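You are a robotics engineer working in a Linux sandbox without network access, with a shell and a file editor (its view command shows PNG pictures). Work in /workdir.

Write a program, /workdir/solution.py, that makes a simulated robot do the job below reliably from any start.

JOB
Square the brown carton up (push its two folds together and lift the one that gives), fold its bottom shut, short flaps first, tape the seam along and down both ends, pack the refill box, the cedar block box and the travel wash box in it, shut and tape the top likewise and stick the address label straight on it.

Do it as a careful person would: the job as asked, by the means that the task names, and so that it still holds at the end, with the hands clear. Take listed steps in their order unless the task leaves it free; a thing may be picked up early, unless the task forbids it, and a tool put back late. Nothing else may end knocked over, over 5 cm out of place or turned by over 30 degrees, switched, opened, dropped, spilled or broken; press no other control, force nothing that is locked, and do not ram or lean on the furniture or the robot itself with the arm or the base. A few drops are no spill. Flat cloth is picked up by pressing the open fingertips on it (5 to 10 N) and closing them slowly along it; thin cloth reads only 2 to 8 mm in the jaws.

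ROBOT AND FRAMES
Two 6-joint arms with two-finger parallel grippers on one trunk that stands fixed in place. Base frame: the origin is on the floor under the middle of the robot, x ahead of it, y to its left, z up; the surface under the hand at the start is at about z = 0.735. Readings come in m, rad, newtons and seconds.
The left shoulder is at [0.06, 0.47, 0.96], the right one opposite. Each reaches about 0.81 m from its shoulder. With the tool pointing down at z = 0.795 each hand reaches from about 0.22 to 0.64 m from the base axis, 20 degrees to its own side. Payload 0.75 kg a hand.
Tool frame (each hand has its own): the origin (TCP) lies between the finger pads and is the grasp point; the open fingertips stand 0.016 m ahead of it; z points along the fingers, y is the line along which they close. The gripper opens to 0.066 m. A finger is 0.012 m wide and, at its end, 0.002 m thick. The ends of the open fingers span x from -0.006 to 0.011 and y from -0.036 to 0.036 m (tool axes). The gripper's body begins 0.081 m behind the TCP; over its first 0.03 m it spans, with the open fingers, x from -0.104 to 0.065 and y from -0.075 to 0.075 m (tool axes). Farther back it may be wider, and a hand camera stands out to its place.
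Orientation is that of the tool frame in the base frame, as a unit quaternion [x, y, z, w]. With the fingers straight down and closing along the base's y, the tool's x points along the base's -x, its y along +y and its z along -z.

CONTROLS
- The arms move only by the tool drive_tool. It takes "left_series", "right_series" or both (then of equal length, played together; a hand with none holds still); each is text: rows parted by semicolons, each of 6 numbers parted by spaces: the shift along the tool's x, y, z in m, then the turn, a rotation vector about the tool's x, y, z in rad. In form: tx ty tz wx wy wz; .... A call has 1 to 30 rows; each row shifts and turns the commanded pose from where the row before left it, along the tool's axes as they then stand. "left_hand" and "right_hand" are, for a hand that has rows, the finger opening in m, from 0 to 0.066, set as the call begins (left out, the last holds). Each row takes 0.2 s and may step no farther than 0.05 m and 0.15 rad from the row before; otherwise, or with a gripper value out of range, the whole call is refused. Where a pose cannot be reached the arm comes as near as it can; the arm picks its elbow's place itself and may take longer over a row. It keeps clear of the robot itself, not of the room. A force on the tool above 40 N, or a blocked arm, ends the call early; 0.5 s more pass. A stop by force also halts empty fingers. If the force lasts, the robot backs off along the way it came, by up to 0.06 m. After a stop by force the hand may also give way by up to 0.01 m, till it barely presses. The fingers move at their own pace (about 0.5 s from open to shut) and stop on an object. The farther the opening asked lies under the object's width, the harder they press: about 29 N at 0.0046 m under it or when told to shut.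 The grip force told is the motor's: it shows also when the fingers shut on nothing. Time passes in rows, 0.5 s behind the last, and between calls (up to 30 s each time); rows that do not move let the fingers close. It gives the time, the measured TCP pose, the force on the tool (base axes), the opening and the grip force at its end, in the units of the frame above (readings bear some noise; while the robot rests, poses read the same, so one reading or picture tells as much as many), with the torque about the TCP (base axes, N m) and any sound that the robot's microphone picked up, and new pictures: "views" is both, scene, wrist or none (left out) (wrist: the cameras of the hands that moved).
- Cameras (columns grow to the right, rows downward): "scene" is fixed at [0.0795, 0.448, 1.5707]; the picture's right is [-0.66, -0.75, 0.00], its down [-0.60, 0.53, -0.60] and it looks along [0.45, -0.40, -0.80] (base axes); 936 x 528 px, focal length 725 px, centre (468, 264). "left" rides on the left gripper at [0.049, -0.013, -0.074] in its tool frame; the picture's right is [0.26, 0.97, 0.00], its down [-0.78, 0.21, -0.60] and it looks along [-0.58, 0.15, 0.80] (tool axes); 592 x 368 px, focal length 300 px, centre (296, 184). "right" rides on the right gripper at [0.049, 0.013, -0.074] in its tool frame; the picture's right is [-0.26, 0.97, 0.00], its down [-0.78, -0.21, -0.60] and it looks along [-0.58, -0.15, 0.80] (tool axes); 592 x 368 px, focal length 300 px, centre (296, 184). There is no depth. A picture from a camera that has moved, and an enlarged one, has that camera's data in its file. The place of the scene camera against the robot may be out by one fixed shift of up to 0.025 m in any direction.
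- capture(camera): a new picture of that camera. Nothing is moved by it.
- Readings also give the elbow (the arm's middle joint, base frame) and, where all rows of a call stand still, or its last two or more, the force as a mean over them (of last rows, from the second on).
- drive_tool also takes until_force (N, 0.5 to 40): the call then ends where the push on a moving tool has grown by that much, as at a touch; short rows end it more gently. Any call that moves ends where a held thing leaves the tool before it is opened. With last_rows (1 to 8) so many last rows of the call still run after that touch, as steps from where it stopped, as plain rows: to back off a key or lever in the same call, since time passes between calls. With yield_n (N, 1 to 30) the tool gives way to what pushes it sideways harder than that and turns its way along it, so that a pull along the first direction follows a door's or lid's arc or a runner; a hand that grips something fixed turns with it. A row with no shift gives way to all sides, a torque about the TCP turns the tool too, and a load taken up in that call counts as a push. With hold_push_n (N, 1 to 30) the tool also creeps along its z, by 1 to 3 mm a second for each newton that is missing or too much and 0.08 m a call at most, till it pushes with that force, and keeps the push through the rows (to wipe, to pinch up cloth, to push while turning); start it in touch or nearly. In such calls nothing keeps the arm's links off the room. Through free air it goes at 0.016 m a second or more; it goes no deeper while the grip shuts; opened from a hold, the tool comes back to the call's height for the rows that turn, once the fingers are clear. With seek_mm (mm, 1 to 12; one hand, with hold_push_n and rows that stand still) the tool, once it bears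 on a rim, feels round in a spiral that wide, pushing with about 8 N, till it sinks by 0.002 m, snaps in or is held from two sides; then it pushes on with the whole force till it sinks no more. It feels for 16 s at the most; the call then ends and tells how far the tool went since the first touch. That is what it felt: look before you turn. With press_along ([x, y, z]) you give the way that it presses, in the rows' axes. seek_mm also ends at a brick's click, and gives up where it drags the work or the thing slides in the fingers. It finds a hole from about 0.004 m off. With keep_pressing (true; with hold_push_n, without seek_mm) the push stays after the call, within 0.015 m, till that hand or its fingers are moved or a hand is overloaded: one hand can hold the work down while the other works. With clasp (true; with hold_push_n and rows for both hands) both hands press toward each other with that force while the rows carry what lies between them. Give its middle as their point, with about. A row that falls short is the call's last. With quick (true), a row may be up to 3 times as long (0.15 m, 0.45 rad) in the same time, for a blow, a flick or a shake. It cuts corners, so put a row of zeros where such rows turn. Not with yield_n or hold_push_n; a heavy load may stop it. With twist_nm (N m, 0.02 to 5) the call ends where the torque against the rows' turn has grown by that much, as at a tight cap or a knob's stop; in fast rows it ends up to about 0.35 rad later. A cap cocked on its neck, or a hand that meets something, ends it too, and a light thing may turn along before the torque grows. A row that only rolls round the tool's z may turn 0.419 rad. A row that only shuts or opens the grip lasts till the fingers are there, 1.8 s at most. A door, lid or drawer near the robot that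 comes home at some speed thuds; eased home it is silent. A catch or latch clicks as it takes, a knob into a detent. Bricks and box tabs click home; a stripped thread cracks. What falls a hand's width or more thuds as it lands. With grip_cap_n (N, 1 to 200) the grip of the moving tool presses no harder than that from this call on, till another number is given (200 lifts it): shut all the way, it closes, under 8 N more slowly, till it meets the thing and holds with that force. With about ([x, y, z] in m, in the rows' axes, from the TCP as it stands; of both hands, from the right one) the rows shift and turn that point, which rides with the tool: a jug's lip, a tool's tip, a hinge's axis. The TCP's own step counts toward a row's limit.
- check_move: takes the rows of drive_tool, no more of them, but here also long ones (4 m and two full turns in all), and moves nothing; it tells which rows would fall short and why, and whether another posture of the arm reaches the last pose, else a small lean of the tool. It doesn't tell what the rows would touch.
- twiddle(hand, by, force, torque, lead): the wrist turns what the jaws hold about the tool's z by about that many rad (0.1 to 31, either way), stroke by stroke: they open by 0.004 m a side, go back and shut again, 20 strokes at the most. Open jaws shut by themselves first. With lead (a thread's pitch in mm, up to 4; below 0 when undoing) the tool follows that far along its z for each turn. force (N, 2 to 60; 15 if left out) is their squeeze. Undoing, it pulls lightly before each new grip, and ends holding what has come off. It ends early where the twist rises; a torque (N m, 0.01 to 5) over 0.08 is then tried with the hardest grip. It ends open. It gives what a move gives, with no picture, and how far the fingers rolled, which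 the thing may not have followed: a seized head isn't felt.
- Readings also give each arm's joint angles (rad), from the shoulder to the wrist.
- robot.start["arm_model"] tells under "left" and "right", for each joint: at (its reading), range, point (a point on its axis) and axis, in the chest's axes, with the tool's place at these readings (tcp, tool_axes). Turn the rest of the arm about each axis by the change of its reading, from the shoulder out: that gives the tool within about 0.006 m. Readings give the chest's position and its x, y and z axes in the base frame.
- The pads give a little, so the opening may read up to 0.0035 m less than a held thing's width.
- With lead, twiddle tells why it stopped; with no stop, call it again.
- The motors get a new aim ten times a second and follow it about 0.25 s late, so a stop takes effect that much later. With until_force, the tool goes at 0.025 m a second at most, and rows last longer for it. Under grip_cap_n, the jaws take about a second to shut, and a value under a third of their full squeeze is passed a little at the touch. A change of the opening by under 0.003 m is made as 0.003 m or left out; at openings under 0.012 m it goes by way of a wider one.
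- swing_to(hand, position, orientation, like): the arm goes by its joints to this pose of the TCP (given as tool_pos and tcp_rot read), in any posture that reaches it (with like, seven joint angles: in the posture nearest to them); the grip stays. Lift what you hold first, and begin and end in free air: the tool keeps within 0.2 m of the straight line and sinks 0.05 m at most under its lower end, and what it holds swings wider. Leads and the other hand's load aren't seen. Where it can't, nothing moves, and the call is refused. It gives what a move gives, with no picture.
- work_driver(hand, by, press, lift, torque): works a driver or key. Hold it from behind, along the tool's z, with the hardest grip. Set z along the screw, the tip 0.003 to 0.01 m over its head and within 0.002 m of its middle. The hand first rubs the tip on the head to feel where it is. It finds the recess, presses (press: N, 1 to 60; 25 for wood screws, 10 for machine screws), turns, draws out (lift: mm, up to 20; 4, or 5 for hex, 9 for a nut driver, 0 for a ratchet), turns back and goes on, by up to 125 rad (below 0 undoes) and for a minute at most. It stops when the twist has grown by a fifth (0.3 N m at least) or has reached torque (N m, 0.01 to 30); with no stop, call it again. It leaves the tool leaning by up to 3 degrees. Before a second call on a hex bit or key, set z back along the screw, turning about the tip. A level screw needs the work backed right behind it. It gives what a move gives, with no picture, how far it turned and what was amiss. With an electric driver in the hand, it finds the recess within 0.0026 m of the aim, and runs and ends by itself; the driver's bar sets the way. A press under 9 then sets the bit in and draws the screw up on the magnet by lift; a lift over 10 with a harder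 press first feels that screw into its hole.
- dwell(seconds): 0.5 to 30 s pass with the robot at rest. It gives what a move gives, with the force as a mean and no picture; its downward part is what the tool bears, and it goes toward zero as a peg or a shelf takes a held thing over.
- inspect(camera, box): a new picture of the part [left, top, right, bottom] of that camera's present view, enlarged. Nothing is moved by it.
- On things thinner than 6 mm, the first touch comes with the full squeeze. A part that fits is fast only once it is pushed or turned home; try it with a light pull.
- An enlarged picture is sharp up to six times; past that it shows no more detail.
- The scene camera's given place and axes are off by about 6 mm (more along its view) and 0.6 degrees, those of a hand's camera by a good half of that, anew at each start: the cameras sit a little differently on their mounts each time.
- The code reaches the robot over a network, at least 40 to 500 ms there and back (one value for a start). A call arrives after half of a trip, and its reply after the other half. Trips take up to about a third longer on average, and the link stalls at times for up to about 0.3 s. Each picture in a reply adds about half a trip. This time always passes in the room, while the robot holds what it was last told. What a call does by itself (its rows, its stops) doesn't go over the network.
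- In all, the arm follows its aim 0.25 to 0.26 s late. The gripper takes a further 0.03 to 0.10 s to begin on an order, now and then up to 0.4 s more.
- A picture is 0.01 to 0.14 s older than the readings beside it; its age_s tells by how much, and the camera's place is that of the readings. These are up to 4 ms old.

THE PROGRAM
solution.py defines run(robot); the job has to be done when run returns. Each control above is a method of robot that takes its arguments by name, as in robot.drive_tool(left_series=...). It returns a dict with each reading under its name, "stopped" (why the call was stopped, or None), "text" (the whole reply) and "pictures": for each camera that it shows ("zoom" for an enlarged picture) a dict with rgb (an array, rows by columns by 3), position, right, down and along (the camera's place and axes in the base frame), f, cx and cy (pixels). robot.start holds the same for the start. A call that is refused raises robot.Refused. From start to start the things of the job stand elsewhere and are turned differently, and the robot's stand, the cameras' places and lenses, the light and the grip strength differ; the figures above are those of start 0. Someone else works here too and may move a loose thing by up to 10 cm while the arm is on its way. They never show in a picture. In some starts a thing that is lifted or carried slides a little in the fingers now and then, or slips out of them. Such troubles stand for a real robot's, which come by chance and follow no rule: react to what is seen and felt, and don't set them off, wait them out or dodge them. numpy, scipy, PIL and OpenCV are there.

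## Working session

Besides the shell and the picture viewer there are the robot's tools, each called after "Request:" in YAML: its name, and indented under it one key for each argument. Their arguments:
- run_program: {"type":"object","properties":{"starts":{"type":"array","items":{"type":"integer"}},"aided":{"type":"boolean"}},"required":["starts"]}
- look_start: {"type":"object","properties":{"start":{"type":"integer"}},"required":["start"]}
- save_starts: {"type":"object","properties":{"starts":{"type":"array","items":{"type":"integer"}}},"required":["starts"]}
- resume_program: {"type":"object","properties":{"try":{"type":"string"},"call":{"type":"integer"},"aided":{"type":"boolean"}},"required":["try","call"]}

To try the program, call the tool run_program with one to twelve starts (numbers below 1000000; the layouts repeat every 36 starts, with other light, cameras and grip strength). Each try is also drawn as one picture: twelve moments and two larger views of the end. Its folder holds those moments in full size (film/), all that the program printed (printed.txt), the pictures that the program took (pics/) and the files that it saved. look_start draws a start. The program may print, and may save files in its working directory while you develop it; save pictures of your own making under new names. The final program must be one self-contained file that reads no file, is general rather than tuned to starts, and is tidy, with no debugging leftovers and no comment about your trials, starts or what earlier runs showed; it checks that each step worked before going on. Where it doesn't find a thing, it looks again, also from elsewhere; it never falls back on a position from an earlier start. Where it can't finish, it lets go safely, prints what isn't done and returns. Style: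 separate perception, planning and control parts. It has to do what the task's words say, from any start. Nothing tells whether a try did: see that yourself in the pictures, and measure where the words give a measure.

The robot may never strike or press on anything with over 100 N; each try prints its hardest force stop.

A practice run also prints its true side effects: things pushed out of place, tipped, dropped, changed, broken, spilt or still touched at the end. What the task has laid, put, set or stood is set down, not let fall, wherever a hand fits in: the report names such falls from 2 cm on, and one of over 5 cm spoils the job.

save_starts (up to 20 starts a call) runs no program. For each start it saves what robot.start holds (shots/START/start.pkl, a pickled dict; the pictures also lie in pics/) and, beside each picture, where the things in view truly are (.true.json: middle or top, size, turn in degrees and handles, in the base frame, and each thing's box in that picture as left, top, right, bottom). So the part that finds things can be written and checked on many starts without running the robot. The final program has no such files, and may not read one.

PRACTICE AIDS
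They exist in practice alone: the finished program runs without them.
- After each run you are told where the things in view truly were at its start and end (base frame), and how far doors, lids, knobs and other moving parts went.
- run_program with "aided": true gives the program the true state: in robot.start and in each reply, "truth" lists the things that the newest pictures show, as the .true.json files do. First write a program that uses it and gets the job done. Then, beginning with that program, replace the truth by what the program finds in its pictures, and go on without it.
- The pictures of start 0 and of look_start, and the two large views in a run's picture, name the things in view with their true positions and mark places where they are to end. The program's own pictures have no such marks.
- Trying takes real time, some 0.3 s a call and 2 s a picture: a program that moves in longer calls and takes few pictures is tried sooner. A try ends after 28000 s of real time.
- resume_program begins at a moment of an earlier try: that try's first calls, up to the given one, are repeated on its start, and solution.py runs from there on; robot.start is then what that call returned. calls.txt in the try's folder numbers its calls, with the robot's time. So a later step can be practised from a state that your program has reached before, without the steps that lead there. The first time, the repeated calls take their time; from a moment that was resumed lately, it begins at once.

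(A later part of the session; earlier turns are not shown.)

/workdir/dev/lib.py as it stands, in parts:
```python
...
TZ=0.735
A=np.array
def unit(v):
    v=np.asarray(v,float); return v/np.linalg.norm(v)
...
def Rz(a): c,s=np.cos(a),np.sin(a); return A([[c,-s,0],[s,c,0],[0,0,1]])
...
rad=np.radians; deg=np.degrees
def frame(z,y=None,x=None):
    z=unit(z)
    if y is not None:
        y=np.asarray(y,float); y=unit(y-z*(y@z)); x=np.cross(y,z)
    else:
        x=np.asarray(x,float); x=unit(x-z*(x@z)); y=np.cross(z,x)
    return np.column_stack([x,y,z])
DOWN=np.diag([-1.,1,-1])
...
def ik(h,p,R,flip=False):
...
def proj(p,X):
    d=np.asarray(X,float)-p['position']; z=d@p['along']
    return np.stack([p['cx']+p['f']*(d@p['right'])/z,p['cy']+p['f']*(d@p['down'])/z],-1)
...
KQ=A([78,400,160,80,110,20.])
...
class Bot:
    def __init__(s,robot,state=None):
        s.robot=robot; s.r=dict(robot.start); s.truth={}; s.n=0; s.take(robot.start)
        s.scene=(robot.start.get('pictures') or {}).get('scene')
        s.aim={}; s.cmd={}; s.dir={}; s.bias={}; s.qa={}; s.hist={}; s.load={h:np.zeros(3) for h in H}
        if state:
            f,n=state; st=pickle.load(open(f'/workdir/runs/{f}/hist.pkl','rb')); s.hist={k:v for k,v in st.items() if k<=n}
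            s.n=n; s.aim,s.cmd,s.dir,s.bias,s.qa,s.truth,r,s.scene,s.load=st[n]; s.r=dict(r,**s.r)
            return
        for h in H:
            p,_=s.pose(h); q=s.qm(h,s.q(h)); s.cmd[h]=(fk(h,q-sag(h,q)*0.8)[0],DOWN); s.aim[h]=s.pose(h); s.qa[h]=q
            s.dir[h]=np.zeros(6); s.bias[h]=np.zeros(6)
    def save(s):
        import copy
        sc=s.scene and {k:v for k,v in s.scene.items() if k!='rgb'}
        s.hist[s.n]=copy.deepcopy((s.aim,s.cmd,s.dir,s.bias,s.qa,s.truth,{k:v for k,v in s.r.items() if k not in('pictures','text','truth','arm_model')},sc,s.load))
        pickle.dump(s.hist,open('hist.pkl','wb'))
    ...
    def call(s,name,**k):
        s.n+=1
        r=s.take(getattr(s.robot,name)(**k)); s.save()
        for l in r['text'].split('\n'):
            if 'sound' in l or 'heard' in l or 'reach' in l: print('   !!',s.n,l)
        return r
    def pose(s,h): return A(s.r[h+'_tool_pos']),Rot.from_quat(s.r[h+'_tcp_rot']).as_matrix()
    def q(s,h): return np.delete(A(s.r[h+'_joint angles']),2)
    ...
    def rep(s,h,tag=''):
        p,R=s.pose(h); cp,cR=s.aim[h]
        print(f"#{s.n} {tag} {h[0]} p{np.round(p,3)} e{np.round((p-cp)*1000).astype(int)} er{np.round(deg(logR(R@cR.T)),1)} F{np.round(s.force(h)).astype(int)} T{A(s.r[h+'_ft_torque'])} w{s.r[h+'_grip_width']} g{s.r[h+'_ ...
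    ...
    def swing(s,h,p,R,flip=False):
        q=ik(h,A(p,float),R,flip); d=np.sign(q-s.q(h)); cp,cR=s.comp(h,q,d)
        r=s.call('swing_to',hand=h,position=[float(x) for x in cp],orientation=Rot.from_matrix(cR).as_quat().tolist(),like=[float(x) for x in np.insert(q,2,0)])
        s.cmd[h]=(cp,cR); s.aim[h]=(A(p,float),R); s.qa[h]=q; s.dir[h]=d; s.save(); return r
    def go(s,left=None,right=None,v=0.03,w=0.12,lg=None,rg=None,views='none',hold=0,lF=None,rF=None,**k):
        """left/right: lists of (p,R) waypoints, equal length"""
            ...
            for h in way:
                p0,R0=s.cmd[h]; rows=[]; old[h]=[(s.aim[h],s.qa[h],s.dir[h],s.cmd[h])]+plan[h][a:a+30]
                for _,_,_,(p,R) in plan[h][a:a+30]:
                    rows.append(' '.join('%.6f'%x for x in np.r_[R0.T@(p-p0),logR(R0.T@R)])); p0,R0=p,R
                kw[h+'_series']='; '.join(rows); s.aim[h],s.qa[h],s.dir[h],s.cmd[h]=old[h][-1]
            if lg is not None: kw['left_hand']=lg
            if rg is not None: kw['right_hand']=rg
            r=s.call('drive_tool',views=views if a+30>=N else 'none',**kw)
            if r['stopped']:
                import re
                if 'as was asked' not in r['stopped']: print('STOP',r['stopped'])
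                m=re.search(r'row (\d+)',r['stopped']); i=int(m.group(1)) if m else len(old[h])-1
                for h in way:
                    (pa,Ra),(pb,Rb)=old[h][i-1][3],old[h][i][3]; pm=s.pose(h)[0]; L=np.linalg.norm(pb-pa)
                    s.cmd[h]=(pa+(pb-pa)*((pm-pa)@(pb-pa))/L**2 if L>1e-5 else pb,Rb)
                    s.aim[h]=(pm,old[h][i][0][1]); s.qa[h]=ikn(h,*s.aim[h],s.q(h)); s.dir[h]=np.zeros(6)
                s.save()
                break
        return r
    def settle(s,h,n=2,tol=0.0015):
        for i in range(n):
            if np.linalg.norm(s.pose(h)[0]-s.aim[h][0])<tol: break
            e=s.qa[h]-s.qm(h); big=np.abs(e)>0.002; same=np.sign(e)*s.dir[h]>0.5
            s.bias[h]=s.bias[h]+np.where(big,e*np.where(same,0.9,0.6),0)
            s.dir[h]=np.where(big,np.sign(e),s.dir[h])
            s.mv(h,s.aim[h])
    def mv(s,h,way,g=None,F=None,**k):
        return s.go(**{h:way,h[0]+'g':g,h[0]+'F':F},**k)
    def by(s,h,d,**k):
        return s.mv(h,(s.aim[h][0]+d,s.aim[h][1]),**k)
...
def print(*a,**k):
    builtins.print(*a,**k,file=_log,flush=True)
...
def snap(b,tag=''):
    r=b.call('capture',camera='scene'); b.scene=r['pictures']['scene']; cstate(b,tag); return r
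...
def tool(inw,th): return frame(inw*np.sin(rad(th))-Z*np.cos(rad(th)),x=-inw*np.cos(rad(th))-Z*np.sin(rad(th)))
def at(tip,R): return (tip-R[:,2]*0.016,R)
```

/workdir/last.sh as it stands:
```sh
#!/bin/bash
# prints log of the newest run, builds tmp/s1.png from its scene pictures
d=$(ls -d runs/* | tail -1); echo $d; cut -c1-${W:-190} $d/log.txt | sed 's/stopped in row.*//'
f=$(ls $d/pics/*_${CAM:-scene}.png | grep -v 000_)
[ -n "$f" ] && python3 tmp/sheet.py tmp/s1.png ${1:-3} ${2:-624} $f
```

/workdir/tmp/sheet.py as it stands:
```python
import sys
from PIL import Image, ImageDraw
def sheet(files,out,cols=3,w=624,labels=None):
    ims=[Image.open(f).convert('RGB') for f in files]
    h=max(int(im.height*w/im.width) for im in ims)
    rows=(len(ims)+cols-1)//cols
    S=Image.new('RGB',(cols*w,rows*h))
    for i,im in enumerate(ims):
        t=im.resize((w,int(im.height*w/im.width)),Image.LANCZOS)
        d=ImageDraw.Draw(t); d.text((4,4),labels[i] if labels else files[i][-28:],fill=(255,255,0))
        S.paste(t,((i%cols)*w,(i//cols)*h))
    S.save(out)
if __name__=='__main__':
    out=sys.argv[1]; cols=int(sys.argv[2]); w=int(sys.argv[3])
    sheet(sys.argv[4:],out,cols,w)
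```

```bash
cd /workdir && cat > solution.py <<'E'
import sys; sys.path.insert(0,'/workdir/dev')
from lib import *
def run(robot):
    b=Bot(robot)
    c=A([0.435,0.12,TZ]); ex=-Y
    first=True
    for th,roll,g in ((10,0,0.066),(-5,0,0.066),(15,90,0.0),(30,90,0.0)):
        lf=c-0.11*ex; rf=c+0.26*ex
        RL=tool(ex,th)@Rz(rad(roll)); RR=tool(-ex,th)@Rz(rad(-roll))
        if first:
            b.swing('right',*at(rf+0.025*ex+0.1*Z,RR)); b.swing('left',*at(lf-0.03*ex+0.1*Z,RL)); first=False
        b.go(left=at(lf-0.02*ex+0.06*Z,RL),right=at(rf+0.02*ex+0.06*Z,RR),lg=g,rg=g)
        b.go(left=at(lf-0.02*ex+0.003*Z,RL),right=at(rf+0.02*ex+0.003*Z,RR),v=0.015)
        for h in H: b.settle(h)
        b.go(left=at(lf-0.006*ex+0.003*Z,RL),right=at(rf+0.006*ex+0.003*Z,RR),v=0.005)
        print('--',th,roll)
        b.go(left=b.aim['left'],right=b.aim['right'],lF=8*ex,rF=-8*ex,hold=3)
        b.by('right',0.025*Z,v=0.005)
        for F in (14,20,26):
            b.go(left=b.aim['left'],right=b.aim['right'],lF=F*ex,rF=-F*ex,hold=4)
            b.rep('left',F); b.rep('right',F); snap(b)
            t=b.truth.get('c left wall',{}).get('now',0)
            if t>6: break
        if t>6: break
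        b.by('right',-0.025*Z,v=0.005)
        b.go(left=b.aim['left'],right=b.aim['right'],lF=0*ex,rF=0*ex,hold=6)
        b.go(left=at(lf-0.02*ex+0.03*Z,RL),right=at(rf+0.02*ex+0.03*Z,RR))
        c=A(b.truth['c']['centre']); c[2]=TZ; ex=Rz(rad(b.truth['c']['yaw']))@X
E
```

```text
(no output)
```

Request:
run_program:
  starts: [26]
  aided: true

```text
start 26: the program crashed; ended at 37 s after 30 calls; force stops 0; side effects: none; picture: runs/011_start26/film.png
truly, at the start (base frame, m): brown carton middle [0.435, 0.12, 0.737], turned -90.0 degrees; refill box middle [0.344, 0.383, 0.755], turned -164.0 degrees; brown carton inside top [0.375, 0.12, 0.813], turned -90.0 degrees; cedar block box middle [0.652, 0.31, 0.75], turned 152.0 degrees; travel wash box middle [0.649, 0.154, 0.752], turned -96.0 degrees; address label middle [0.565, -0.275, 0.81], turned -90.0 degrees; brown carton back bottom flap middle [0.331, -0.03, 0.746], turned to 0.0 degrees (shut 90.0, open 0.0); brown carton back wall middle [0.435, -0.03, 0.746], turned to 178.0 degrees (shut 90.0, open 0.0); brown carton front bottom flap middle [0.331, 0.12, 0.737], turned to 0.0 degrees (shut 90.0, open 0.0); brown carton left bottom flap middle [0.335, 0.155, 0.743], turned to 0.0 degrees (shut 90.0, open 0.0); brown carton back top flap middle [0.539, -0.03, 0.746], turned to 0.0 degrees (shut 90.0, open 0.0); brown carton left wall middle [0.435, 0.155, 0.743], turned to 2.0 degrees (shut 90.0, open 0.0); red tape gun middle [0.383, -0.316, 0.764], turned -70.0 degrees; brown carton left top flap middle [0.535, 0.155, 0.743], turned to 0.0 degrees (shut 90.0, open 0.0); brown carton front top flap middle [0.539, 0.12, 0.737], turned to 0.0 degrees (shut 90.0,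 open 0.0); label feeder middle [0.591, -0.275, 0.772], turned -90.0 degrees
truly, at the end (base frame, m): brown carton middle [0.437, 0.128, 0.737], turned -90.0 degrees; refill box middle [0.344, 0.383, 0.755], turned -164.0 degrees; brown carton inside top [0.378, 0.128, 0.813], turned -90.0 degrees; cedar block box middle [0.652, 0.31, 0.75], turned 152.0 degrees; travel wash box middle [0.649, 0.154, 0.752], turned -96.0 degrees; address label middle [0.565, -0.275, 0.81], turned -90.0 degrees; brown carton left wall middle [0.437, 0.163, 0.743], turned to 2.0 degrees (shut 90.0, open 0.0); brown carton right wall middle [0.437, -0.057, 0.739], turned to 2.0 degrees (shut 90.0, open 0.0); brown carton back wall middle [0.437, -0.022, 0.746], turned to 178.0 degrees (shut 90.0, open 0.0); brown carton left top flap middle [0.537, 0.163, 0.743], turned to 0.0 degrees (shut 90.0, open 0.0); brown carton left bottom flap middle [0.337, 0.163, 0.743], turned to 0.0 degrees (shut 90.0, open 0.0); brown carton right bottom flap middle [0.337, -0.057, 0.739], turned to 0.0 degrees (shut 90.0, open 0.0); brown carton right top flap middle [0.537, -0.057, 0.739], turned to -0.0 degrees (shut 90.0, open 0.0); brown carton front top flap middle [0.541, 0.128, 0.737], turned to -0.0 degrees (shut 90.0, open 0.0); brown carton front bottom flap middle [0.333, 0.128, 0.737], turned to 0.0 degrees (shut 90.0, open 0.0); brown carton back bottom flap middle [0.334, -0.022, 0.746], turned to 0.1 degrees (shut 90.0, open 0.0)
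truly, parts that move: brown carton back bottom flap turns from 90 (shut) to 0 (open) degrees: 0 at the start, 0 to 0.1 on the way, 0.1 at the end; brown carton back wall turns from 90 (shut) to 0 (open) degrees: 178 at the start, 177.6 to 178 on the way, 178 at the end; brown carton front bottom flap turns from 90 (shut) to 0 (open) degrees: 0 at the start, 0 to 0 on the way, 0 at the end; brown carton left bottom flap turns from 90 (shut) to 0 (open) degrees: 0 at the start, 0 to 0 on the way, 0 at the end; brown carton back top flap turns from 90 (shut) to 0 (open) degrees: 0 at the start, 0 to 0.1 on the way, 0.1 at the end; brown carton left wall turns from 90 (shut) to 0 (open) degrees: 2 at the start, 2 to 2.4 on the way, 2 at the end; brown carton left top flap turns from 90 (shut) to 0 (open) degrees: 0 at the start, 0 to 0 on the way, 0 at the end; brown carton front top flap turns from 90 (shut) to 0 (open) degrees: 0 at the start, 0 to 0 on the way, -0 at the end
Traceback (most recent call last):
  File "solution.py", line 25, in run
    b.by('right',-0.025*Z,v=0.005)
    ~~~~^^^^^^^^^^^^^^^^^^^^^^^^^^
  File "/workdir/dev/lib.py", line 168, in by
    return s.mv(h,(s.aim[h][0]+d,s.aim[h][1]),**k)
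           ~~~~^^^^^^^^^^^^^^^^^^^^^^^^^^^^^^^^^^^
  File "/workdir/dev/lib.py", line 166, in mv
    return s.go(**{h:way,h[0]+'g':g,h[0]+'F':F},**k)
           ~~~~^^^^^^^^^^^^^^^^^^^^^^^^^^^^^^^^^^^^^
  File "/workdir/dev/lib.py", line 146, in go
    r=s.call('drive_tool',views=views if a+30>=N else 'none',**kw)
  File "/workdir/dev/lib.py", line 95, in call
    r=s.take(getattr(s.robot,name)(**k)); s.save()
             ~~~~~~~~~~~~~~~~~~~~~^^^^^
Refused: row 1 steps farther than a row can; nothing moved
```

```bash
cd /workdir && W=90 ./last.sh 4 468
```

```text
runs/011_start26
-- 10 0
#8 14 l p[0.437 0.238 0.753] e[ 2 -1 -1] er[ 0.2 -0.3 -0.2] F[-4 16  4] T[ 0.14 -0.08  0.1
#8 14 r p[ 0.436 -0.146  0.776] e[ 1  3 -2] er[-0.3 -0.2  0.2] F[  2 -12  -3] T[-0.26  0.0
  #9  C[0.434, 0.124, 0.743] y-90.0 t3 bw=178.0 lw=2.0
#10 20 l p[0.437 0.238 0.753] e[ 2 -1 -1] er[ 0.3 -0.3 -0.2] F[-3 20  4] T[0.23 0.01 0.05]
#10 20 r p[ 0.437 -0.146  0.777] e[ 2  3 -1] er[-0.3 -0.3  0.2] F[  1 -19  -2] T[-0.18  0.
  #11  C[0.434, 0.124, 0.743] y-90.0 t3 bw=178.0 lw=2.0
#12 26 l p[0.437 0.238 0.753] e[ 2 -1 -1] er[ 0.3 -0.4 -0.2] F[-5 29  3] T[ 0.27 -0.1   0.
#12 26 r p[ 0.437 -0.146  0.778] e[ 2  3 -1] er[-0.3 -0.4  0.2] F[  0 -26  -2] T[-0.18 -0.
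  #13  C[0.434, 0.124, 0.743] y-90.0 t3 bw=177.6 lw=2.4
-- -5 0
#24 14 l p[0.435 0.238 0.753] e[ 1 -1 -1] er[0.5 0.3 0. ] F[-1 16  3] T[0.24 0.36 0.11] w0
#24 14 r p[ 0.436 -0.144  0.777] e[ 2 -3 -2] er[-0.3  0.3 -0.4] F[ -2 -17  -1] T[ 0.03  0.
  #25  C[0.436, 0.128, 0.744] y-90.0 t4 bw=178.0 lw=2.0
#26 20 l p[0.436 0.239 0.753] e[ 2  0 -1] er[0.6 0.2 0.1] F[-2 24  3] T[0.24 0.43 0.25] w0
#26 20 r p[ 0.438 -0.144  0.778] e[ 4 -3 -1] er[-0.3 -0.  -0.2] F[  2 -21   0] T[-0.23  0.
  #27  C[0.436, 0.128, 0.744] y-90.0 t4 bw=178.0 lw=2.0
STOP 
#28 26 l p[0.437 0.239 0.753] e[0 0 0] er[0.8 0.1 0. ] F[ 2 -2 -1] T[ 0.02  0.05 -0.02] w0
#28 26 r p[ 0.438 -0.142  0.778] e[0 0 0] er[-0.2 -0.2 -0.2] F[2 3 1] T[-0.05  0.02  0.01]
  #29  C[0.437, 0.128, 0.737] y-90.0 t0 bw=178.0 lw=2.0
```

```bash
cd /workdir && python3 - <<'E'
s=open('dev/lib.py').read()
s=s.replace("s.q(h)); s.dir[h]=np.zeros(6)\n                s.save()","s.q(h)); s.dir[h]=np.zeros(6); s.load[h]=np.zeros(3)\n                s.save()")
open('dev/lib.py','w').write(s)
E
cat > solution.py <<'E'
import sys; sys.path.insert(0,'/workdir/dev')
from lib import *
def run(robot):
    b=Bot(robot)
    c=A([0.435,0.12,TZ]); ex=-Y
    # finger portraits from the other hand
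    RL=frame(-Y,x=-Z); RR=frame(-Z,y=X)
    b.swing('right',[0.38,-0.04,0.93],RR); b.swing('left',[0.38,0.08,1.02],RL)
    r=b.call('capture',camera='left'); p=r['pictures']['left']; u=proj(p,A([0.38,-0.04,0.97])); print(u)
    b.mv('right',(A([0.38,-0.04,0.93]),frame(-Z,y=Y)),g=0); b.call('capture',camera='left')
    b.by('left',0.2*Y)
    first=True
    for thl,thr,zl in ((25,-12,0.003),(45,-12,0.004),(25,-25,0.003)):
        lf=c-0.11*ex; rf=c+0.26*ex; g=0.066
        RL=tool(ex,thl); RR=tool(-ex,thr)
        if first:
            b.swing('right',*at(rf+0.025*ex+0.1*Z,RR)); b.swing('left',*at(lf-0.03*ex+0.1*Z,RL)); first=False
        b.go(left=at(lf-0.02*ex+0.06*Z,RL),right=at(rf+0.02*ex+0.06*Z,RR),lg=g,rg=g)
        b.go(left=at(lf-0.02*ex+zl*Z,RL),right=at(rf+0.02*ex+0.003*Z,RR),v=0.015)
        for h in H: b.settle(h)
        b.go(left=at(lf-0.006*ex+zl*Z,RL),right=at(rf+0.006*ex+0.003*Z,RR),v=0.005)
        print('--',thl,thr)
        b.go(left=b.aim['left'],right=b.aim['right'],lF=8*ex,rF=-8*ex,hold=3)
        b.by('right',0.02*Z,v=0.005)
        for F in (12,18,24):
            b.go(left=b.aim['left'],right=b.aim['right'],lF=F*ex,rF=-F*ex,hold=4)
            b.rep('left',F); b.rep('right',F); snap(b)
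            t=b.truth.get('c left wall',{}).get('now',0)
            if t>6: break
        if t>6: break
        b.by('right',-0.02*Z,v=0.005)
        b.go(left=b.aim['left'],right=b.aim['right'],lF=0*ex,rF=0*ex,hold=6)
        b.go(left=at(lf-0.02*ex+0.03*Z,RL),right=at(rf+0.02*ex+0.03*Z,RR))
        c=A(b.truth['c']['centre']); c[2]=TZ; ex=Rz(rad(b.truth['c']['yaw']))@X
E
```

```text
(no output)
```

Request:
run_program:
  starts: [26]
  aided: true

```text
start 26: the program crashed; ended at 30 s after 22 calls; force stops 0; side effects: none; picture: runs/012_start26/film.png
truly, at the start (base frame, m): brown carton middle [0.435, 0.12, 0.737], turned -90.0 degrees; refill box middle [0.344, 0.383, 0.755], turned -164.0 degrees; brown carton inside top [0.375, 0.12, 0.813], turned -90.0 degrees; cedar block box middle [0.652, 0.31, 0.75], turned 152.0 degrees; travel wash box middle [0.649, 0.154, 0.752], turned -96.0 degrees; address label middle [0.565, -0.275, 0.81], turned -90.0 degrees; brown carton back bottom flap middle [0.331, -0.03, 0.746], turned to 0.0 degrees (shut 90.0, open 0.0); brown carton back wall middle [0.435, -0.03, 0.746], turned to 178.0 degrees (shut 90.0, open 0.0); brown carton front bottom flap middle [0.331, 0.12, 0.737], turned to 0.0 degrees (shut 90.0, open 0.0); brown carton left bottom flap middle [0.335, 0.155, 0.743], turned to 0.0 degrees (shut 90.0, open 0.0); brown carton back top flap middle [0.539, -0.03, 0.746], turned to 0.0 degrees (shut 90.0, open 0.0); brown carton left wall middle [0.435, 0.155, 0.743], turned to 2.0 degrees (shut 90.0, open 0.0); red tape gun middle [0.383, -0.316, 0.764], turned -70.0 degrees; brown carton left top flap middle [0.535, 0.155, 0.743], turned to 0.0 degrees (shut 90.0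, open 0.0); brown carton front top flap middle [0.539, 0.12, 0.737], turned to 0.0 degrees (shut 90.0, open 0.0); label feeder middle [0.591, -0.275, 0.772], turned -90.0 degrees
truly, at the end (base frame, m): refill box middle [0.344, 0.383, 0.755], turned -164.0 degrees; brown carton inside top [0.374, 0.13, 0.814], turned -90.0 degrees; cedar block box middle [0.652, 0.31, 0.75], turned 152.0 degrees; travel wash box middle [0.649, 0.154, 0.752], turned -96.0 degrees; address label middle [0.565, -0.275, 0.81], turned -90.0 degrees; brown carton right wall middle [0.434, -0.054, 0.739], turned to 2.0 degrees (shut 90.0, open 0.0); brown carton left wall middle [0.433, 0.166, 0.743], turned to 2.0 degrees (shut 90.0, open 0.0); brown carton back wall middle [0.434, -0.019, 0.746], turned to 178.0 degrees (shut 90.0, open 0.0); brown carton left top flap middle [0.533, 0.167, 0.743], turned to 0.0 degrees (shut 90.0, open 0.0); brown carton right bottom flap middle [0.334, -0.055, 0.739], turned to -0.1 degrees (shut 90.0, open 0.0); brown carton right top flap middle [0.534, -0.053, 0.739], turned to 0.1 degrees (shut 90.0, open 0.0); brown carton left bottom flap middle [0.333, 0.165, 0.743], turned to 0.0 degrees (shut 90.0, open 0.0); brown carton front top flap middle [0.537, 0.132, 0.737], turned to -0.0 degrees (shut 90.0, open 0.0); brown carton back bottom flap middle [0.33, -0.02, 0.746], turned to 0.1 degrees (shut 90.0, open 0.0); brown carton back top flap middle [0.538, -0.018, 0.746], turned to 0.1 degrees (shut 90.0, open 0.0); brown carton front bottom flap middle [0.329, 0.13, 0.737], turned to 0.0 degrees (shut 90.0, open 0.0)
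truly, parts that move: brown carton back bottom flap turns from 90 (shut) to 0 (open) degrees: 0 at the start, 0 to 0.1 on the way, 0.1 at the end; brown carton back wall turns from 90 (shut) to 0 (open) degrees: 178 at the start, 178 to 178 on the way, 178 at the end; brown carton front bottom flap turns from 90 (shut) to 0 (open) degrees: 0 at the start, 0 to 0 on the way, 0 at the end; brown carton left bottom flap turns from 90 (shut) to 0 (open) degrees: 0 at the start, 0 to 0 on the way, 0 at the end; brown carton back top flap turns from 90 (shut) to 0 (open) degrees: 0 at the start, 0 to 0.1 on the way, 0.1 at the end; brown carton left wall turns from 90 (shut) to 0 (open) degrees: 2 at the start, 2 to 2 on the way, 2 at the end; brown carton left top flap turns from 90 (shut) to 0 (open) degrees: 0 at the start, 0 to 0 on the way, 0 at the end; brown carton front top flap turns from 90 (shut) to 0 (open) degrees: 0 at the start, 0 to 0 on the way, -0 at the end
Traceback (most recent call last):
  File "solution.py", line 31, in run
    b.by('right',-0.02*Z,v=0.005)
    ~~~~^^^^^^^^^^^^^^^^^^^^^^^^^
  File "/workdir/dev/lib.py", line 168, in by
    return s.mv(h,(s.aim[h][0]+d,s.aim[h][1]),**k)
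           ~~~~^^^^^^^^^^^^^^^^^^^^^^^^^^^^^^^^^^^
  File "/workdir/dev/lib.py", line 166, in mv
    return s.go(**{h:way,h[0]+'g':g,h[0]+'F':F},**k)
           ~~~~^^^^^^^^^^^^^^^^^^^^^^^^^^^^^^^^^^^^^
  File "/workdir/dev/lib.py", line 146, in go
    r=s.call('drive_tool',views=views if a+30>=N else 'none',**kw)
  File "/workdir/dev/lib.py", line 95, in call
    r=s.take(getattr(s.robot,name)(**k)); s.save()
             ~~~~~~~~~~~~~~~~~~~~~^^^^^
Refused: row 1 steps farther than a row can; nothing moved
```

```bash
cd /workdir && CAM=left W=90 ./last.sh 2 592
```

```text
runs/012_start26
[312.6766 -20.6658]
-- 25 -12
#16 12 l p[0.446 0.25  0.754] e[11  8  2] er[ 0.3 -0.8  0.7] F[-5 21 17] T[ 0.33  0.55 -0.
#16 12 r p[ 0.434 -0.139  0.772] e[-1  4 -2] er[ 0.2 -0.   0.3] F[ 5 -9 -2] T[-0.18  0.24 
  #17  bw=178.0 lw=2.0
#18 18 l p[0.446 0.25  0.754] e[11  7  2] er[ 0.3 -0.7  0.6] F[-6 26 16] T[ 0.47  0.47 -0.
#18 18 r p[ 0.435 -0.139  0.773] e[ 0  4 -1] er[ 0.2 -0.   0.3] F[  0 -17  -1] T[-0.02  0.
  #19  bw=178.0 lw=2.0
STOP 
#20 24 l p[0.446 0.25  0.754] e[0 0 0] er[ 0.3 -0.6  0.6] F[-3  0  2] T[ 0.   -0.16 -0.02]
#20 24 r p[ 0.435 -0.139  0.774] e[0 0 0] er[ 0.1 -0.2  0.3] F[ 3  2 -1] T[-0.08  0.07  0.
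  #21  bw=178.0 lw=2.0
```

View /workdir/tmp/s1.png

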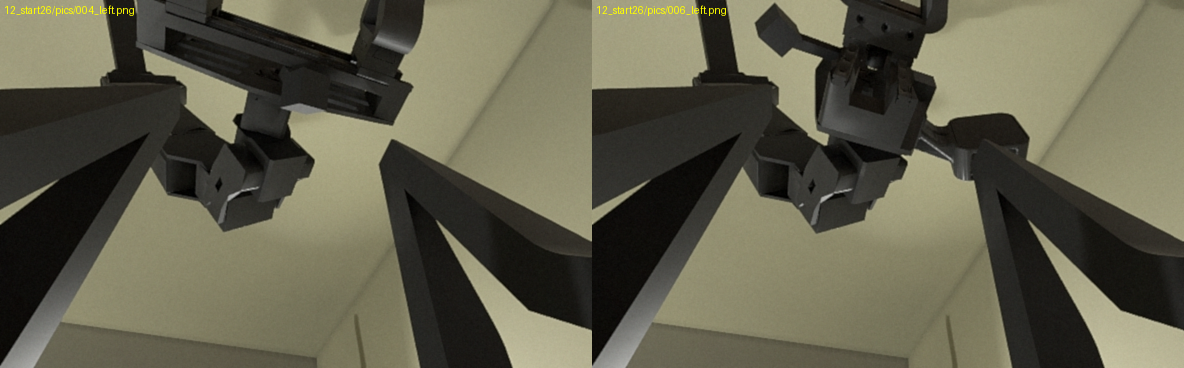

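```bash
cd /workdir && python3 - <<'E'
s=open('dev/lib.py').read()
print(s[s.index("            if r['stopped']:"):s.index("    def settle")])
E
cat > solution.py <<'E'
import sys; sys.path.insert(0,'/workdir/dev')
from lib import *
def run(robot):
    b=Bot(robot)
    c=A([0.435,0.12,TZ]); ex=-Y
    lf=c-0.11*ex; rf=c+0.26*ex; g=0.066
    RL=tool(ex,10); RR=tool(-ex,10)
    b.swing('right',*at(rf+0.025*ex+0.1*Z,RR)); b.swing('left',*at(lf-0.03*ex+0.1*Z,RL))
    b.go(left=at(lf-0.02*ex+0.004*Z,RL),right=at(rf+0.02*ex+0.004*Z,RR),v=0.015)
    for h in H: b.settle(h)
    b.go(left=at(lf-0.006*ex+0.004*Z,RL),right=at(rf+0.006*ex+0.004*Z,RR),v=0.005)
    b.go(left=b.aim['left'],right=b.aim['right'],lF=8*ex,rF=-8*ex,hold=3)
    b.by('right',0.035*Z,v=0.005)
    for F in (16,20,22,24,26,26,26,28,28,30):
        r=b.go(left=b.aim['left'],right=b.aim['right'],lF=F*ex,rF=-F*ex,hold=10)
        b.rep('left',F); b.rep('right',F); snap(b)
        t=b.truth.get('c left wall',{}).get('now',0)
        if t>6 or r['stopped']: break
    print(r['stopped'])
E
```

```text
            if r['stopped']:
                import re
                if 'as was asked' not in r['stopped']: print('STOP',r['stopped'])
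                m=re.search(r'row (\d+)',r['stopped']); i=int(m.group(1)) if m else len(old[h])-1
                for h in way:
                    (pa,Ra),(pb,Rb)=old[h][i-1][3],old[h][i][3]; pm=s.pose(h)[0]; L=np.linalg.norm(pb-pa)
                    s.cmd[h]=(pa+(pb-pa)*((pm-pa)@(pb-pa))/L**2 if L>1e-5 else pb,Rb)
                    s.aim[h]=(pm,old[h][i][0][1]); s.qa[h]=ikn(h,*s.aim[h],s.q(h)); s.dir[h]=np.zeros(6); s.load[h]=np.zeros(3)
                s.save()
                break
        return r
```

Request:
run_program:
  starts: [26]
  aided: true

```text
start 26: the program ran to its end; ended at 21 s after 14 calls; force stops 0; side effects: parcel is still touched; parcel right is still touched; parcel back is still touched; parcel left is still touched; picture: runs/013_start26/film.png
truly, at the start (base frame, m): brown carton middle [0.435, 0.12, 0.737], turned -90.0 degrees; refill box middle [0.344, 0.383, 0.755], turned -164.0 degrees; brown carton inside top [0.375, 0.12, 0.813], turned -90.0 degrees; cedar block box middle [0.652, 0.31, 0.75], turned 152.0 degrees; travel wash box middle [0.649, 0.154, 0.752], turned -96.0 degrees; address label middle [0.565, -0.275, 0.81], turned -90.0 degrees; brown carton back bottom flap middle [0.331, -0.03, 0.746], turned to 0.0 degrees (shut 90.0, open 0.0); brown carton back wall middle [0.435, -0.03, 0.746], turned to 178.0 degrees (shut 90.0, open 0.0); brown carton front bottom flap middle [0.331, 0.12, 0.737], turned to 0.0 degrees (shut 90.0, open 0.0); brown carton left bottom flap middle [0.335, 0.155, 0.743], turned to 0.0 degrees (shut 90.0, open 0.0); brown carton back top flap middle [0.539, -0.03, 0.746], turned to 0.0 degrees (shut 90.0, open 0.0); brown carton left wall middle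 [0.435, 0.155, 0.743], turned to 2.0 degrees (shut 90.0, open 0.0); red tape gun middle [0.383, -0.316, 0.764], turned -70.0 degrees; brown carton left top flap middle [0.535, 0.155, 0.743], turned to 0.0 degrees (shut 90.0, open 0.0); brown carton front top flap middle [0.539, 0.12, 0.737], turned to 0.0 degrees (shut 90.0, open 0.0); label feeder middle [0.591, -0.275, 0.772], turned -90.0 degrees
truly, at the end (base frame, m): brown carton middle [0.436, 0.12, 0.737], turned -90.0 degrees; refill box middle [0.344, 0.383, 0.755], turned -164.0 degrees; brown carton inside top [0.376, 0.12, 0.814], turned -90.0 degrees; cedar block box middle [0.652, 0.31, 0.75], turned 152.0 degrees; travel wash box middle [0.649, 0.154, 0.752], turned -96.0 degrees; address label middle [0.565, -0.275, 0.81], turned -90.0 degrees; brown carton left wall middle [0.436, 0.159, 0.762], turned to 16.7 degrees (shut 90.0, open 0.0); brown carton right wall middle [0.434, -0.063, 0.759], turned to 16.7 degrees (shut 90.0, open 0.0); brown carton back wall middle [0.435, -0.024, 0.784], turned to 163.3 degrees (shut 90.0, open 0.0); brown carton left bottom flap middle [0.336, 0.159, 0.763], turned to 0.0 degrees (shut 90.0, open 0.0); brown carton left top flap middle [0.536, 0.158, 0.762], turned to 0.0 degrees (shut 90.0, open 0.0); brown carton right top flap middle [0.534, -0.063, 0.758], turned to -0.0 degrees (shut 90.0, open 0.0); brown carton right bottom flap middle [0.334, -0.062, 0.759], turned to -0.0 degrees (shut 90.0, open 0.0); brown carton back top flap middle [0.539, -0.025, 0.784], turned to 0.0 degrees (shut 90.0, open 0.0); brown carton front bottom flap middle [0.332, 0.121, 0.737], turned to 0.0 degrees (shut 90.0, open 0.0); brown carton front top flap middle [0.54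, 0.119, 0.737], turned to 0.2 degrees (shut 90.0, open 0.0)
truly, parts that move: brown carton back bottom flap turns from 90 (shut) to 0 (open) degrees: 0 at the start, 0 to 0 on the way, 0 at the end; brown carton back wall turns from 90 (shut) to 0 (open) degrees: 178 at the start, 163.3 to 178 on the way, 163.3 at the end; brown carton front bottom flap turns from 90 (shut) to 0 (open) degrees: 0 at the start, 0 to 0 on the way, 0 at the end; brown carton left bottom flap turns from 90 (shut) to 0 (open) degrees: 0 at the start, 0 to 0 on the way, 0 at the end; brown carton back top flap turns from 90 (shut) to 0 (open) degrees: 0 at the start, 0 to 0 on the way, 0 at the end; brown carton left wall turns from 90 (shut) to 0 (open) degrees: 2 at the start, 2 to 16.7 on the way, 16.7 at the end; brown carton left top flap turns from 90 (shut) to 0 (open) degrees: 0 at the start, 0 to 0 on the way, 0 at the end; brown carton front top flap turns from 90 (shut) to 0 (open) degrees: 0 at the start, 0 to 0.2 on the way, 0.2 at the end
```

```bash
cd /workdir && W=220 ./last.sh 2 592 | sed 's/ T\[.*//'
```

```text
runs/013_start26
#11 16 l p[0.436 0.234 0.755] e[ 1 -5  0] er[ 0.3 -0.  -0.2] F[-1 17  3]
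#11 16 r p[ 0.438 -0.148  0.792] e[3 1 2] er[-0.1 -0.3  0.2] F[ -2 -19  -1]
  #12  C[0.436, 0.121, 0.746] y-90.0 t5 bw=176.1 lw=3.9
#13 20 l p[0.436 0.234 0.755] e[ 1 -5  0] er[ 0.3  0.1 -0.4] F[-5 22  2]
#13 20 r p[ 0.438 -0.145  0.794] e[3 4 4] er[ 0.4 -0.5  0.4] F[  1 -17   0]
  #14  C[0.436, 0.12, 0.737] y-90.0 t0 bw=163.3 lw=16.7
None
```

```bash
cd /workdir && cat > solution.py <<'E'
import sys; sys.path.insert(0,'/workdir/dev')
from lib import *
def run(robot):
    b=Bot(robot,('013_start26',14))
    ex=-Y
    pr,RR=b.pose('right')[0],b.aim['right'][1]
    tipl=b.aim['left'][0]+0.016*b.aim['left'][1][:,2]+0.005*ex
    def arc(a): return pr+0.15*(np.cos(rad(a))-np.cos(rad(16.7)))*ex+0.15*(np.sin(rad(a))-np.sin(rad(16.7)))*Z
    def step(a0,a1,F,t0,t1):
        ang=np.linspace(a0,a1,6)[1:]; tl=np.linspace(t0,t1,6)[1:]
        d=unit(0.22*ex+0.15*(np.cos(rad(a1))*ex+np.sin(rad(a1))*Z))
        b.go(left=[at(tipl+0.0045*Z*(t-10)/40,tool(ex,t)) for t in tl],right=[(arc(a),RR) for a in ang],lF=F*ex,rF=-F*d,v=0.01)
        b.rep('left',a1); b.rep('right',a1); snap(b)
    step(17,30,10,10,10)
    step(30,50,4,10,25)
    step(50,70,3,25,40)
    step(70,90,2,40,52)
    b.by('right',0.08*ex,F=0*ex); snap(b,'released')
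    b.mv('left',b.aim['left'],hold=15,F=0*ex); snap(b,'released')
E
```

```text
(no output)
```

Request:
resume_program:
  try: "013_start26"
  call: 14
  aided: true

```text
start 26: the program ran to its end; ended at 38 s after 12 calls; force stops 0; side effects: none; picture: runs/014_start26/film.png
truly, at the start (base frame, m): brown carton middle [0.435, 0.12, 0.737], turned -90.0 degrees; refill box middle [0.344, 0.383, 0.755], turned -164.0 degrees; brown carton inside top [0.375, 0.12, 0.813], turned -90.0 degrees; cedar block box middle [0.652, 0.31, 0.75], turned 152.0 degrees; travel wash box middle [0.649, 0.154, 0.752], turned -96.0 degrees; address label middle [0.565, -0.275, 0.81], turned -90.0 degrees; brown carton back bottom flap middle [0.331, -0.03, 0.746], turned to 0.0 degrees (shut 90.0, open 0.0); brown carton back wall middle [0.435, -0.03, 0.746], turned to 178.0 degrees (shut 90.0, open 0.0); brown carton front bottom flap middle [0.331, 0.12, 0.737], turned to 0.0 degrees (shut 90.0, open 0.0); brown carton left bottom flap middle [0.335, 0.155, 0.743], turned to 0.0 degrees (shut 90.0, open 0.0); brown carton back top flap middle [0.539, -0.03, 0.746], turned to 0.0 degrees (shut 90.0, open 0.0); brown carton left wall middle [0.435, 0.155, 0.743], turned to 2.0 degrees (shut 90.0, open 0.0); red tape gun middle [0.383, -0.316, 0.764], turned -70.0 degrees; brown carton left top flap middle [0.535, 0.155, 0.743], turned to 0.0 degrees (shut 90.0, open 0.0); brown carton front top flap middle [0.539, 0.12, 0.737], turned to 0.0 degrees (shut 90.0, open 0.0); label feeder middle [0.591, -0.275, 0.772], turned -90.0 degrees
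truly, at the end (base frame, m): brown carton middle [0.433, 0.113, 0.737], turned -92.0 degrees; refill box middle [0.344, 0.383, 0.755], turned -164.0 degrees; brown carton inside top [0.373, 0.114, 0.813], turned -92.0 degrees; cedar block box middle [0.652, 0.31, 0.75], turned 152.0 degrees; travel wash box middle [0.649, 0.154, 0.752], turned -96.0 degrees; address label middle [0.565, -0.275, 0.81], turned -90.0 degrees; brown carton left wall middle [0.434, 0.163, 0.785], turned to 36.5 degrees (shut 90.0, open 0.0); brown carton back wall middle [0.429, -0.008, 0.83], turned to 143.5 degrees (shut 90.0, open 0.0); brown carton left bottom flap middle [0.334, 0.166, 0.785], turned to 0.0 degrees (shut 90.0, open 0.0); brown carton left top flap middle [0.534, 0.16, 0.785], turned to 0.0 degrees (shut 90.0, open 0.0); brown carton back top flap middle [0.533, -0.011, 0.83], turned to 0.0 degrees (shut 90.0, open 0.0); brown carton right top flap middle [0.527, -0.062, 0.782], turned to -0.0 degrees (shut 90.0, open 0.0); brown carton back bottom flap middle [0.325, -0.005, 0.83], turned to 0.0 degrees (shut 90.0, open 0.0); brown carton front bottom flap middle [0.329, 0.116, 0.737], turned to 0.3 degrees (shut 90.0, open 0.0); brown carton front top flap middle [0.536, 0.109, 0.737], turned to 0.9 degrees (shut 90.0, open 0.0); brown carton right bottom flap middle [0.328, -0.056, 0.782], turned to -0.0 degrees (shut 90.0, open 0.0)
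truly, parts that move: brown carton back bottom flap turns from 90 (shut) to 0 (open) degrees: 0 at the start, 0 to 0 on the way, 0 at the end; brown carton back wall turns from 90 (shut) to 0 (open) degrees: 178 at the start, 88.4 to 178 on the way, 143.5 at the end; brown carton front bottom flap turns from 90 (shut) to 0 (open) degrees: 0 at the start, 0 to 0.3 on the way, 0.3 at the end; brown carton left bottom flap turns from 90 (shut) to 0 (open) degrees: 0 at the start, 0 to 0 on the way, 0 at the end; brown carton back top flap turns from 90 (shut) to 0 (open) degrees: 0 at the start, 0 to 0 on the way, 0 at the end; brown carton left wall turns from 90 (shut) to 0 (open) degrees: 2 at the start, 2 to 91.6 on the way, 36.5 at the end; brown carton left top flap turns from 90 (shut) to 0 (open) degrees: 0 at the start, 0 to 0 on the way, 0 at the end; brown carton front top flap turns from 90 (shut) to 0 (open) degrees: 0 at the start, 0 to 0.9 on the way, 0.9 at the end
```

```bash
cd /workdir && W=220 ./last.sh 3 560 | sed 's/ T\[.*//'; head -20 $(ls -d runs/* | tail -1)/calls.txt | tail -8
```

```text
runs/014_start26
#15 30 l p[0.437 0.233 0.754] e[ 2 -1  0] er[ 0.2 -0.1 -0.4] F[-2 11  1]
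#15 30 r p[ 0.441 -0.134  0.825] e[ 3 -3 -1] er[-0.1 -0.4  0.6] F[ -1 -10  -1]
  #16  C[0.437, 0.118, 0.737] y-90.0 t0 bw=150.3 lw=29.7
#17 50 l p[0.435 0.236 0.755] e[ 0 -1  0] er[ 0.3 -0.5 -0.7] F[2 4 0]
#17 50 r p[ 0.443 -0.104  0.866] e[ 4 -7  0] er[-0.4 -0.2  0.2] F[ -6 -10   2]
  #18  C[0.433, 0.116, 0.738] y-91.0 t1 bw=130.1 lw=50.0
#19 70 l p[0.436 0.242 0.754] e[ 1  1 -1] er[ 0.3 -0.6 -0.7] F[1 5 3]
#19 70 r p[ 0.443 -0.058  0.892] e[ 5 -5  0] er[-0.3 -0.4  0. ] F[-5 -9  2]
  #20  C[0.433, 0.118, 0.739] y-91.0 t1 bw=108.9 lw=71.1 rw=71.1
#21 90 l p[0.437 0.246 0.753] e[ 2  2 -1] er[ 0.3 -0.1  0.2] F[-3  4  5]
#21 90 r p[ 0.445 -0.007  0.903] e[ 7 -5  2] er[ 0.1 -0.5  0. ] F[ -7 -10   1]
  #22  C[0.432, 0.119, 0.741] y-92.0 t2 bw=88.4 lw=91.6 rw=91.6
  #24 released C[0.433, 0.113, 0.737] y-92.0 t0 bw=143.5 ftf=0.9 lw=36.5
  #26 released C[0.433, 0.113, 0.737] y-92.0 t0 bw=143.5 ftf=0.9 lw=36.5
13 20.9 s drive_tool
14 21.1 s capture
15 23.1 s drive_tool
16 23.2 s capture
17 26.0 s drive_tool
18 26.2 s capture
19 29.0 s drive_tool
20 29.1 s capture
```

View /workdir/tmp/s1.png

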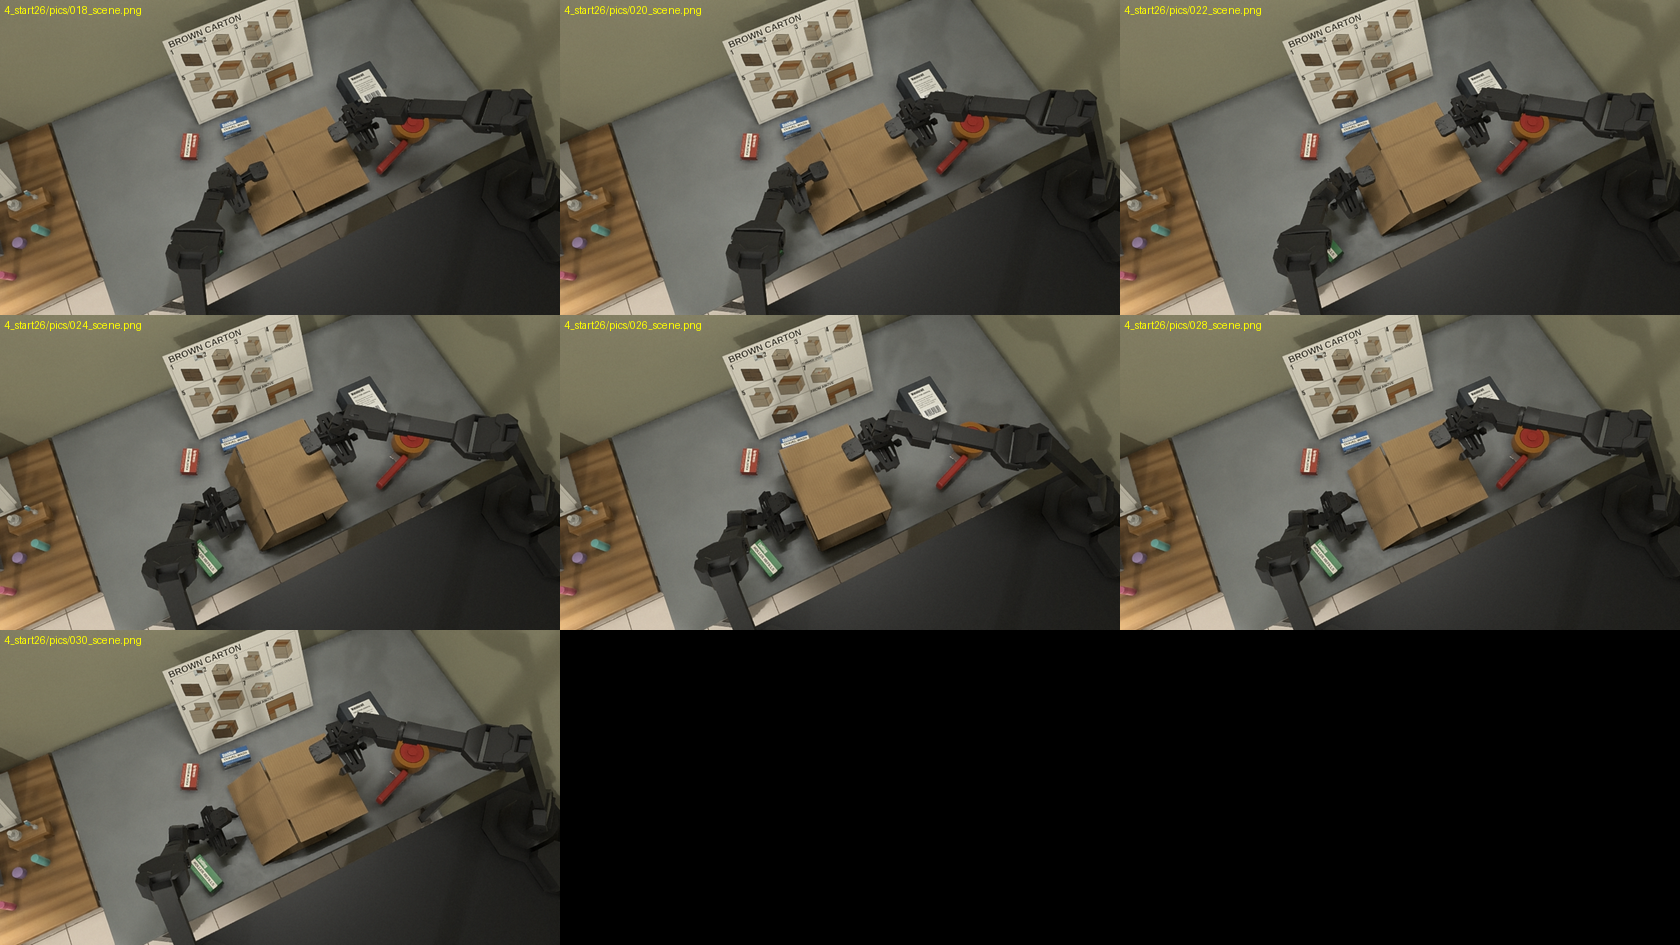

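```bash
cd /workdir
cat > solution.py <<'E'
import sys; sys.path.insert(0,'/workdir/dev')
from lib import *
def run(robot):
    b=Bot(robot,('014_start26',26))
    c=A([0.433,0.113,0.738]); ex=Rz(rad(-92))@X; ey=np.cross(Z,ex)
    piv=c+0.11*ex
    def str_(a,half=0.015):
        u=np.cos(rad(a))*ex+np.sin(rad(a))*Z; hz=-(np.cos(rad(a/2))*ex+np.sin(rad(a/2))*Z)
        R=frame(hz,x=-ey); d=(half-0.003/np.cos(rad(a/2)))/np.tan(rad(a/2)) if a<130 else 0.002
        return at(piv+0.15*u+d*hz,R)
    p,R=str_(40)
    for fl in (False,True): print(ik('right',p,R,fl),ik('right',*str_(90),fl),ik('right',*str_(150),fl))
    b.by('right',0.08*ex+0.05*Z)
    b.mv('right',(p-0.07*R[:,2],R),g=0.03); b.settle('right')
    b.mv('left',at(c-0.114*ex+0.005*Z,tool(ex,52))); b.settle('left')
    b.mv('right',(p,R),v=0.01); snap(b)
    def step(a0,a1,F,lF=None):
        if lF is not None: b.mv('left',b.aim['left'],F=lF)
        b.mv('right',[str_(a) for a in np.linspace(a0,a1,7)[1:]],F=F,v=0.01); b.rep('right',a1); snap(b)
    step(40,70,-4*ex-2*Z,3*ex)
    step(70,90,-4*ex-3*Z)
    step(90,90,-3.5*ex-9*Z,0*ex)
    b.by('left',-0.1*ex+0.2*Z); b.rep('right'); snap(b)
    step(90,120,-2*ex-6*Z)
    step(120,150,-0*ex-4*Z)
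    step(150,110,0*Z)
    step(110,80,0*Z)
    b.by('right',0.1*ex+0.05*Z); snap(b,'released')
E
```

```text
(no output)
```

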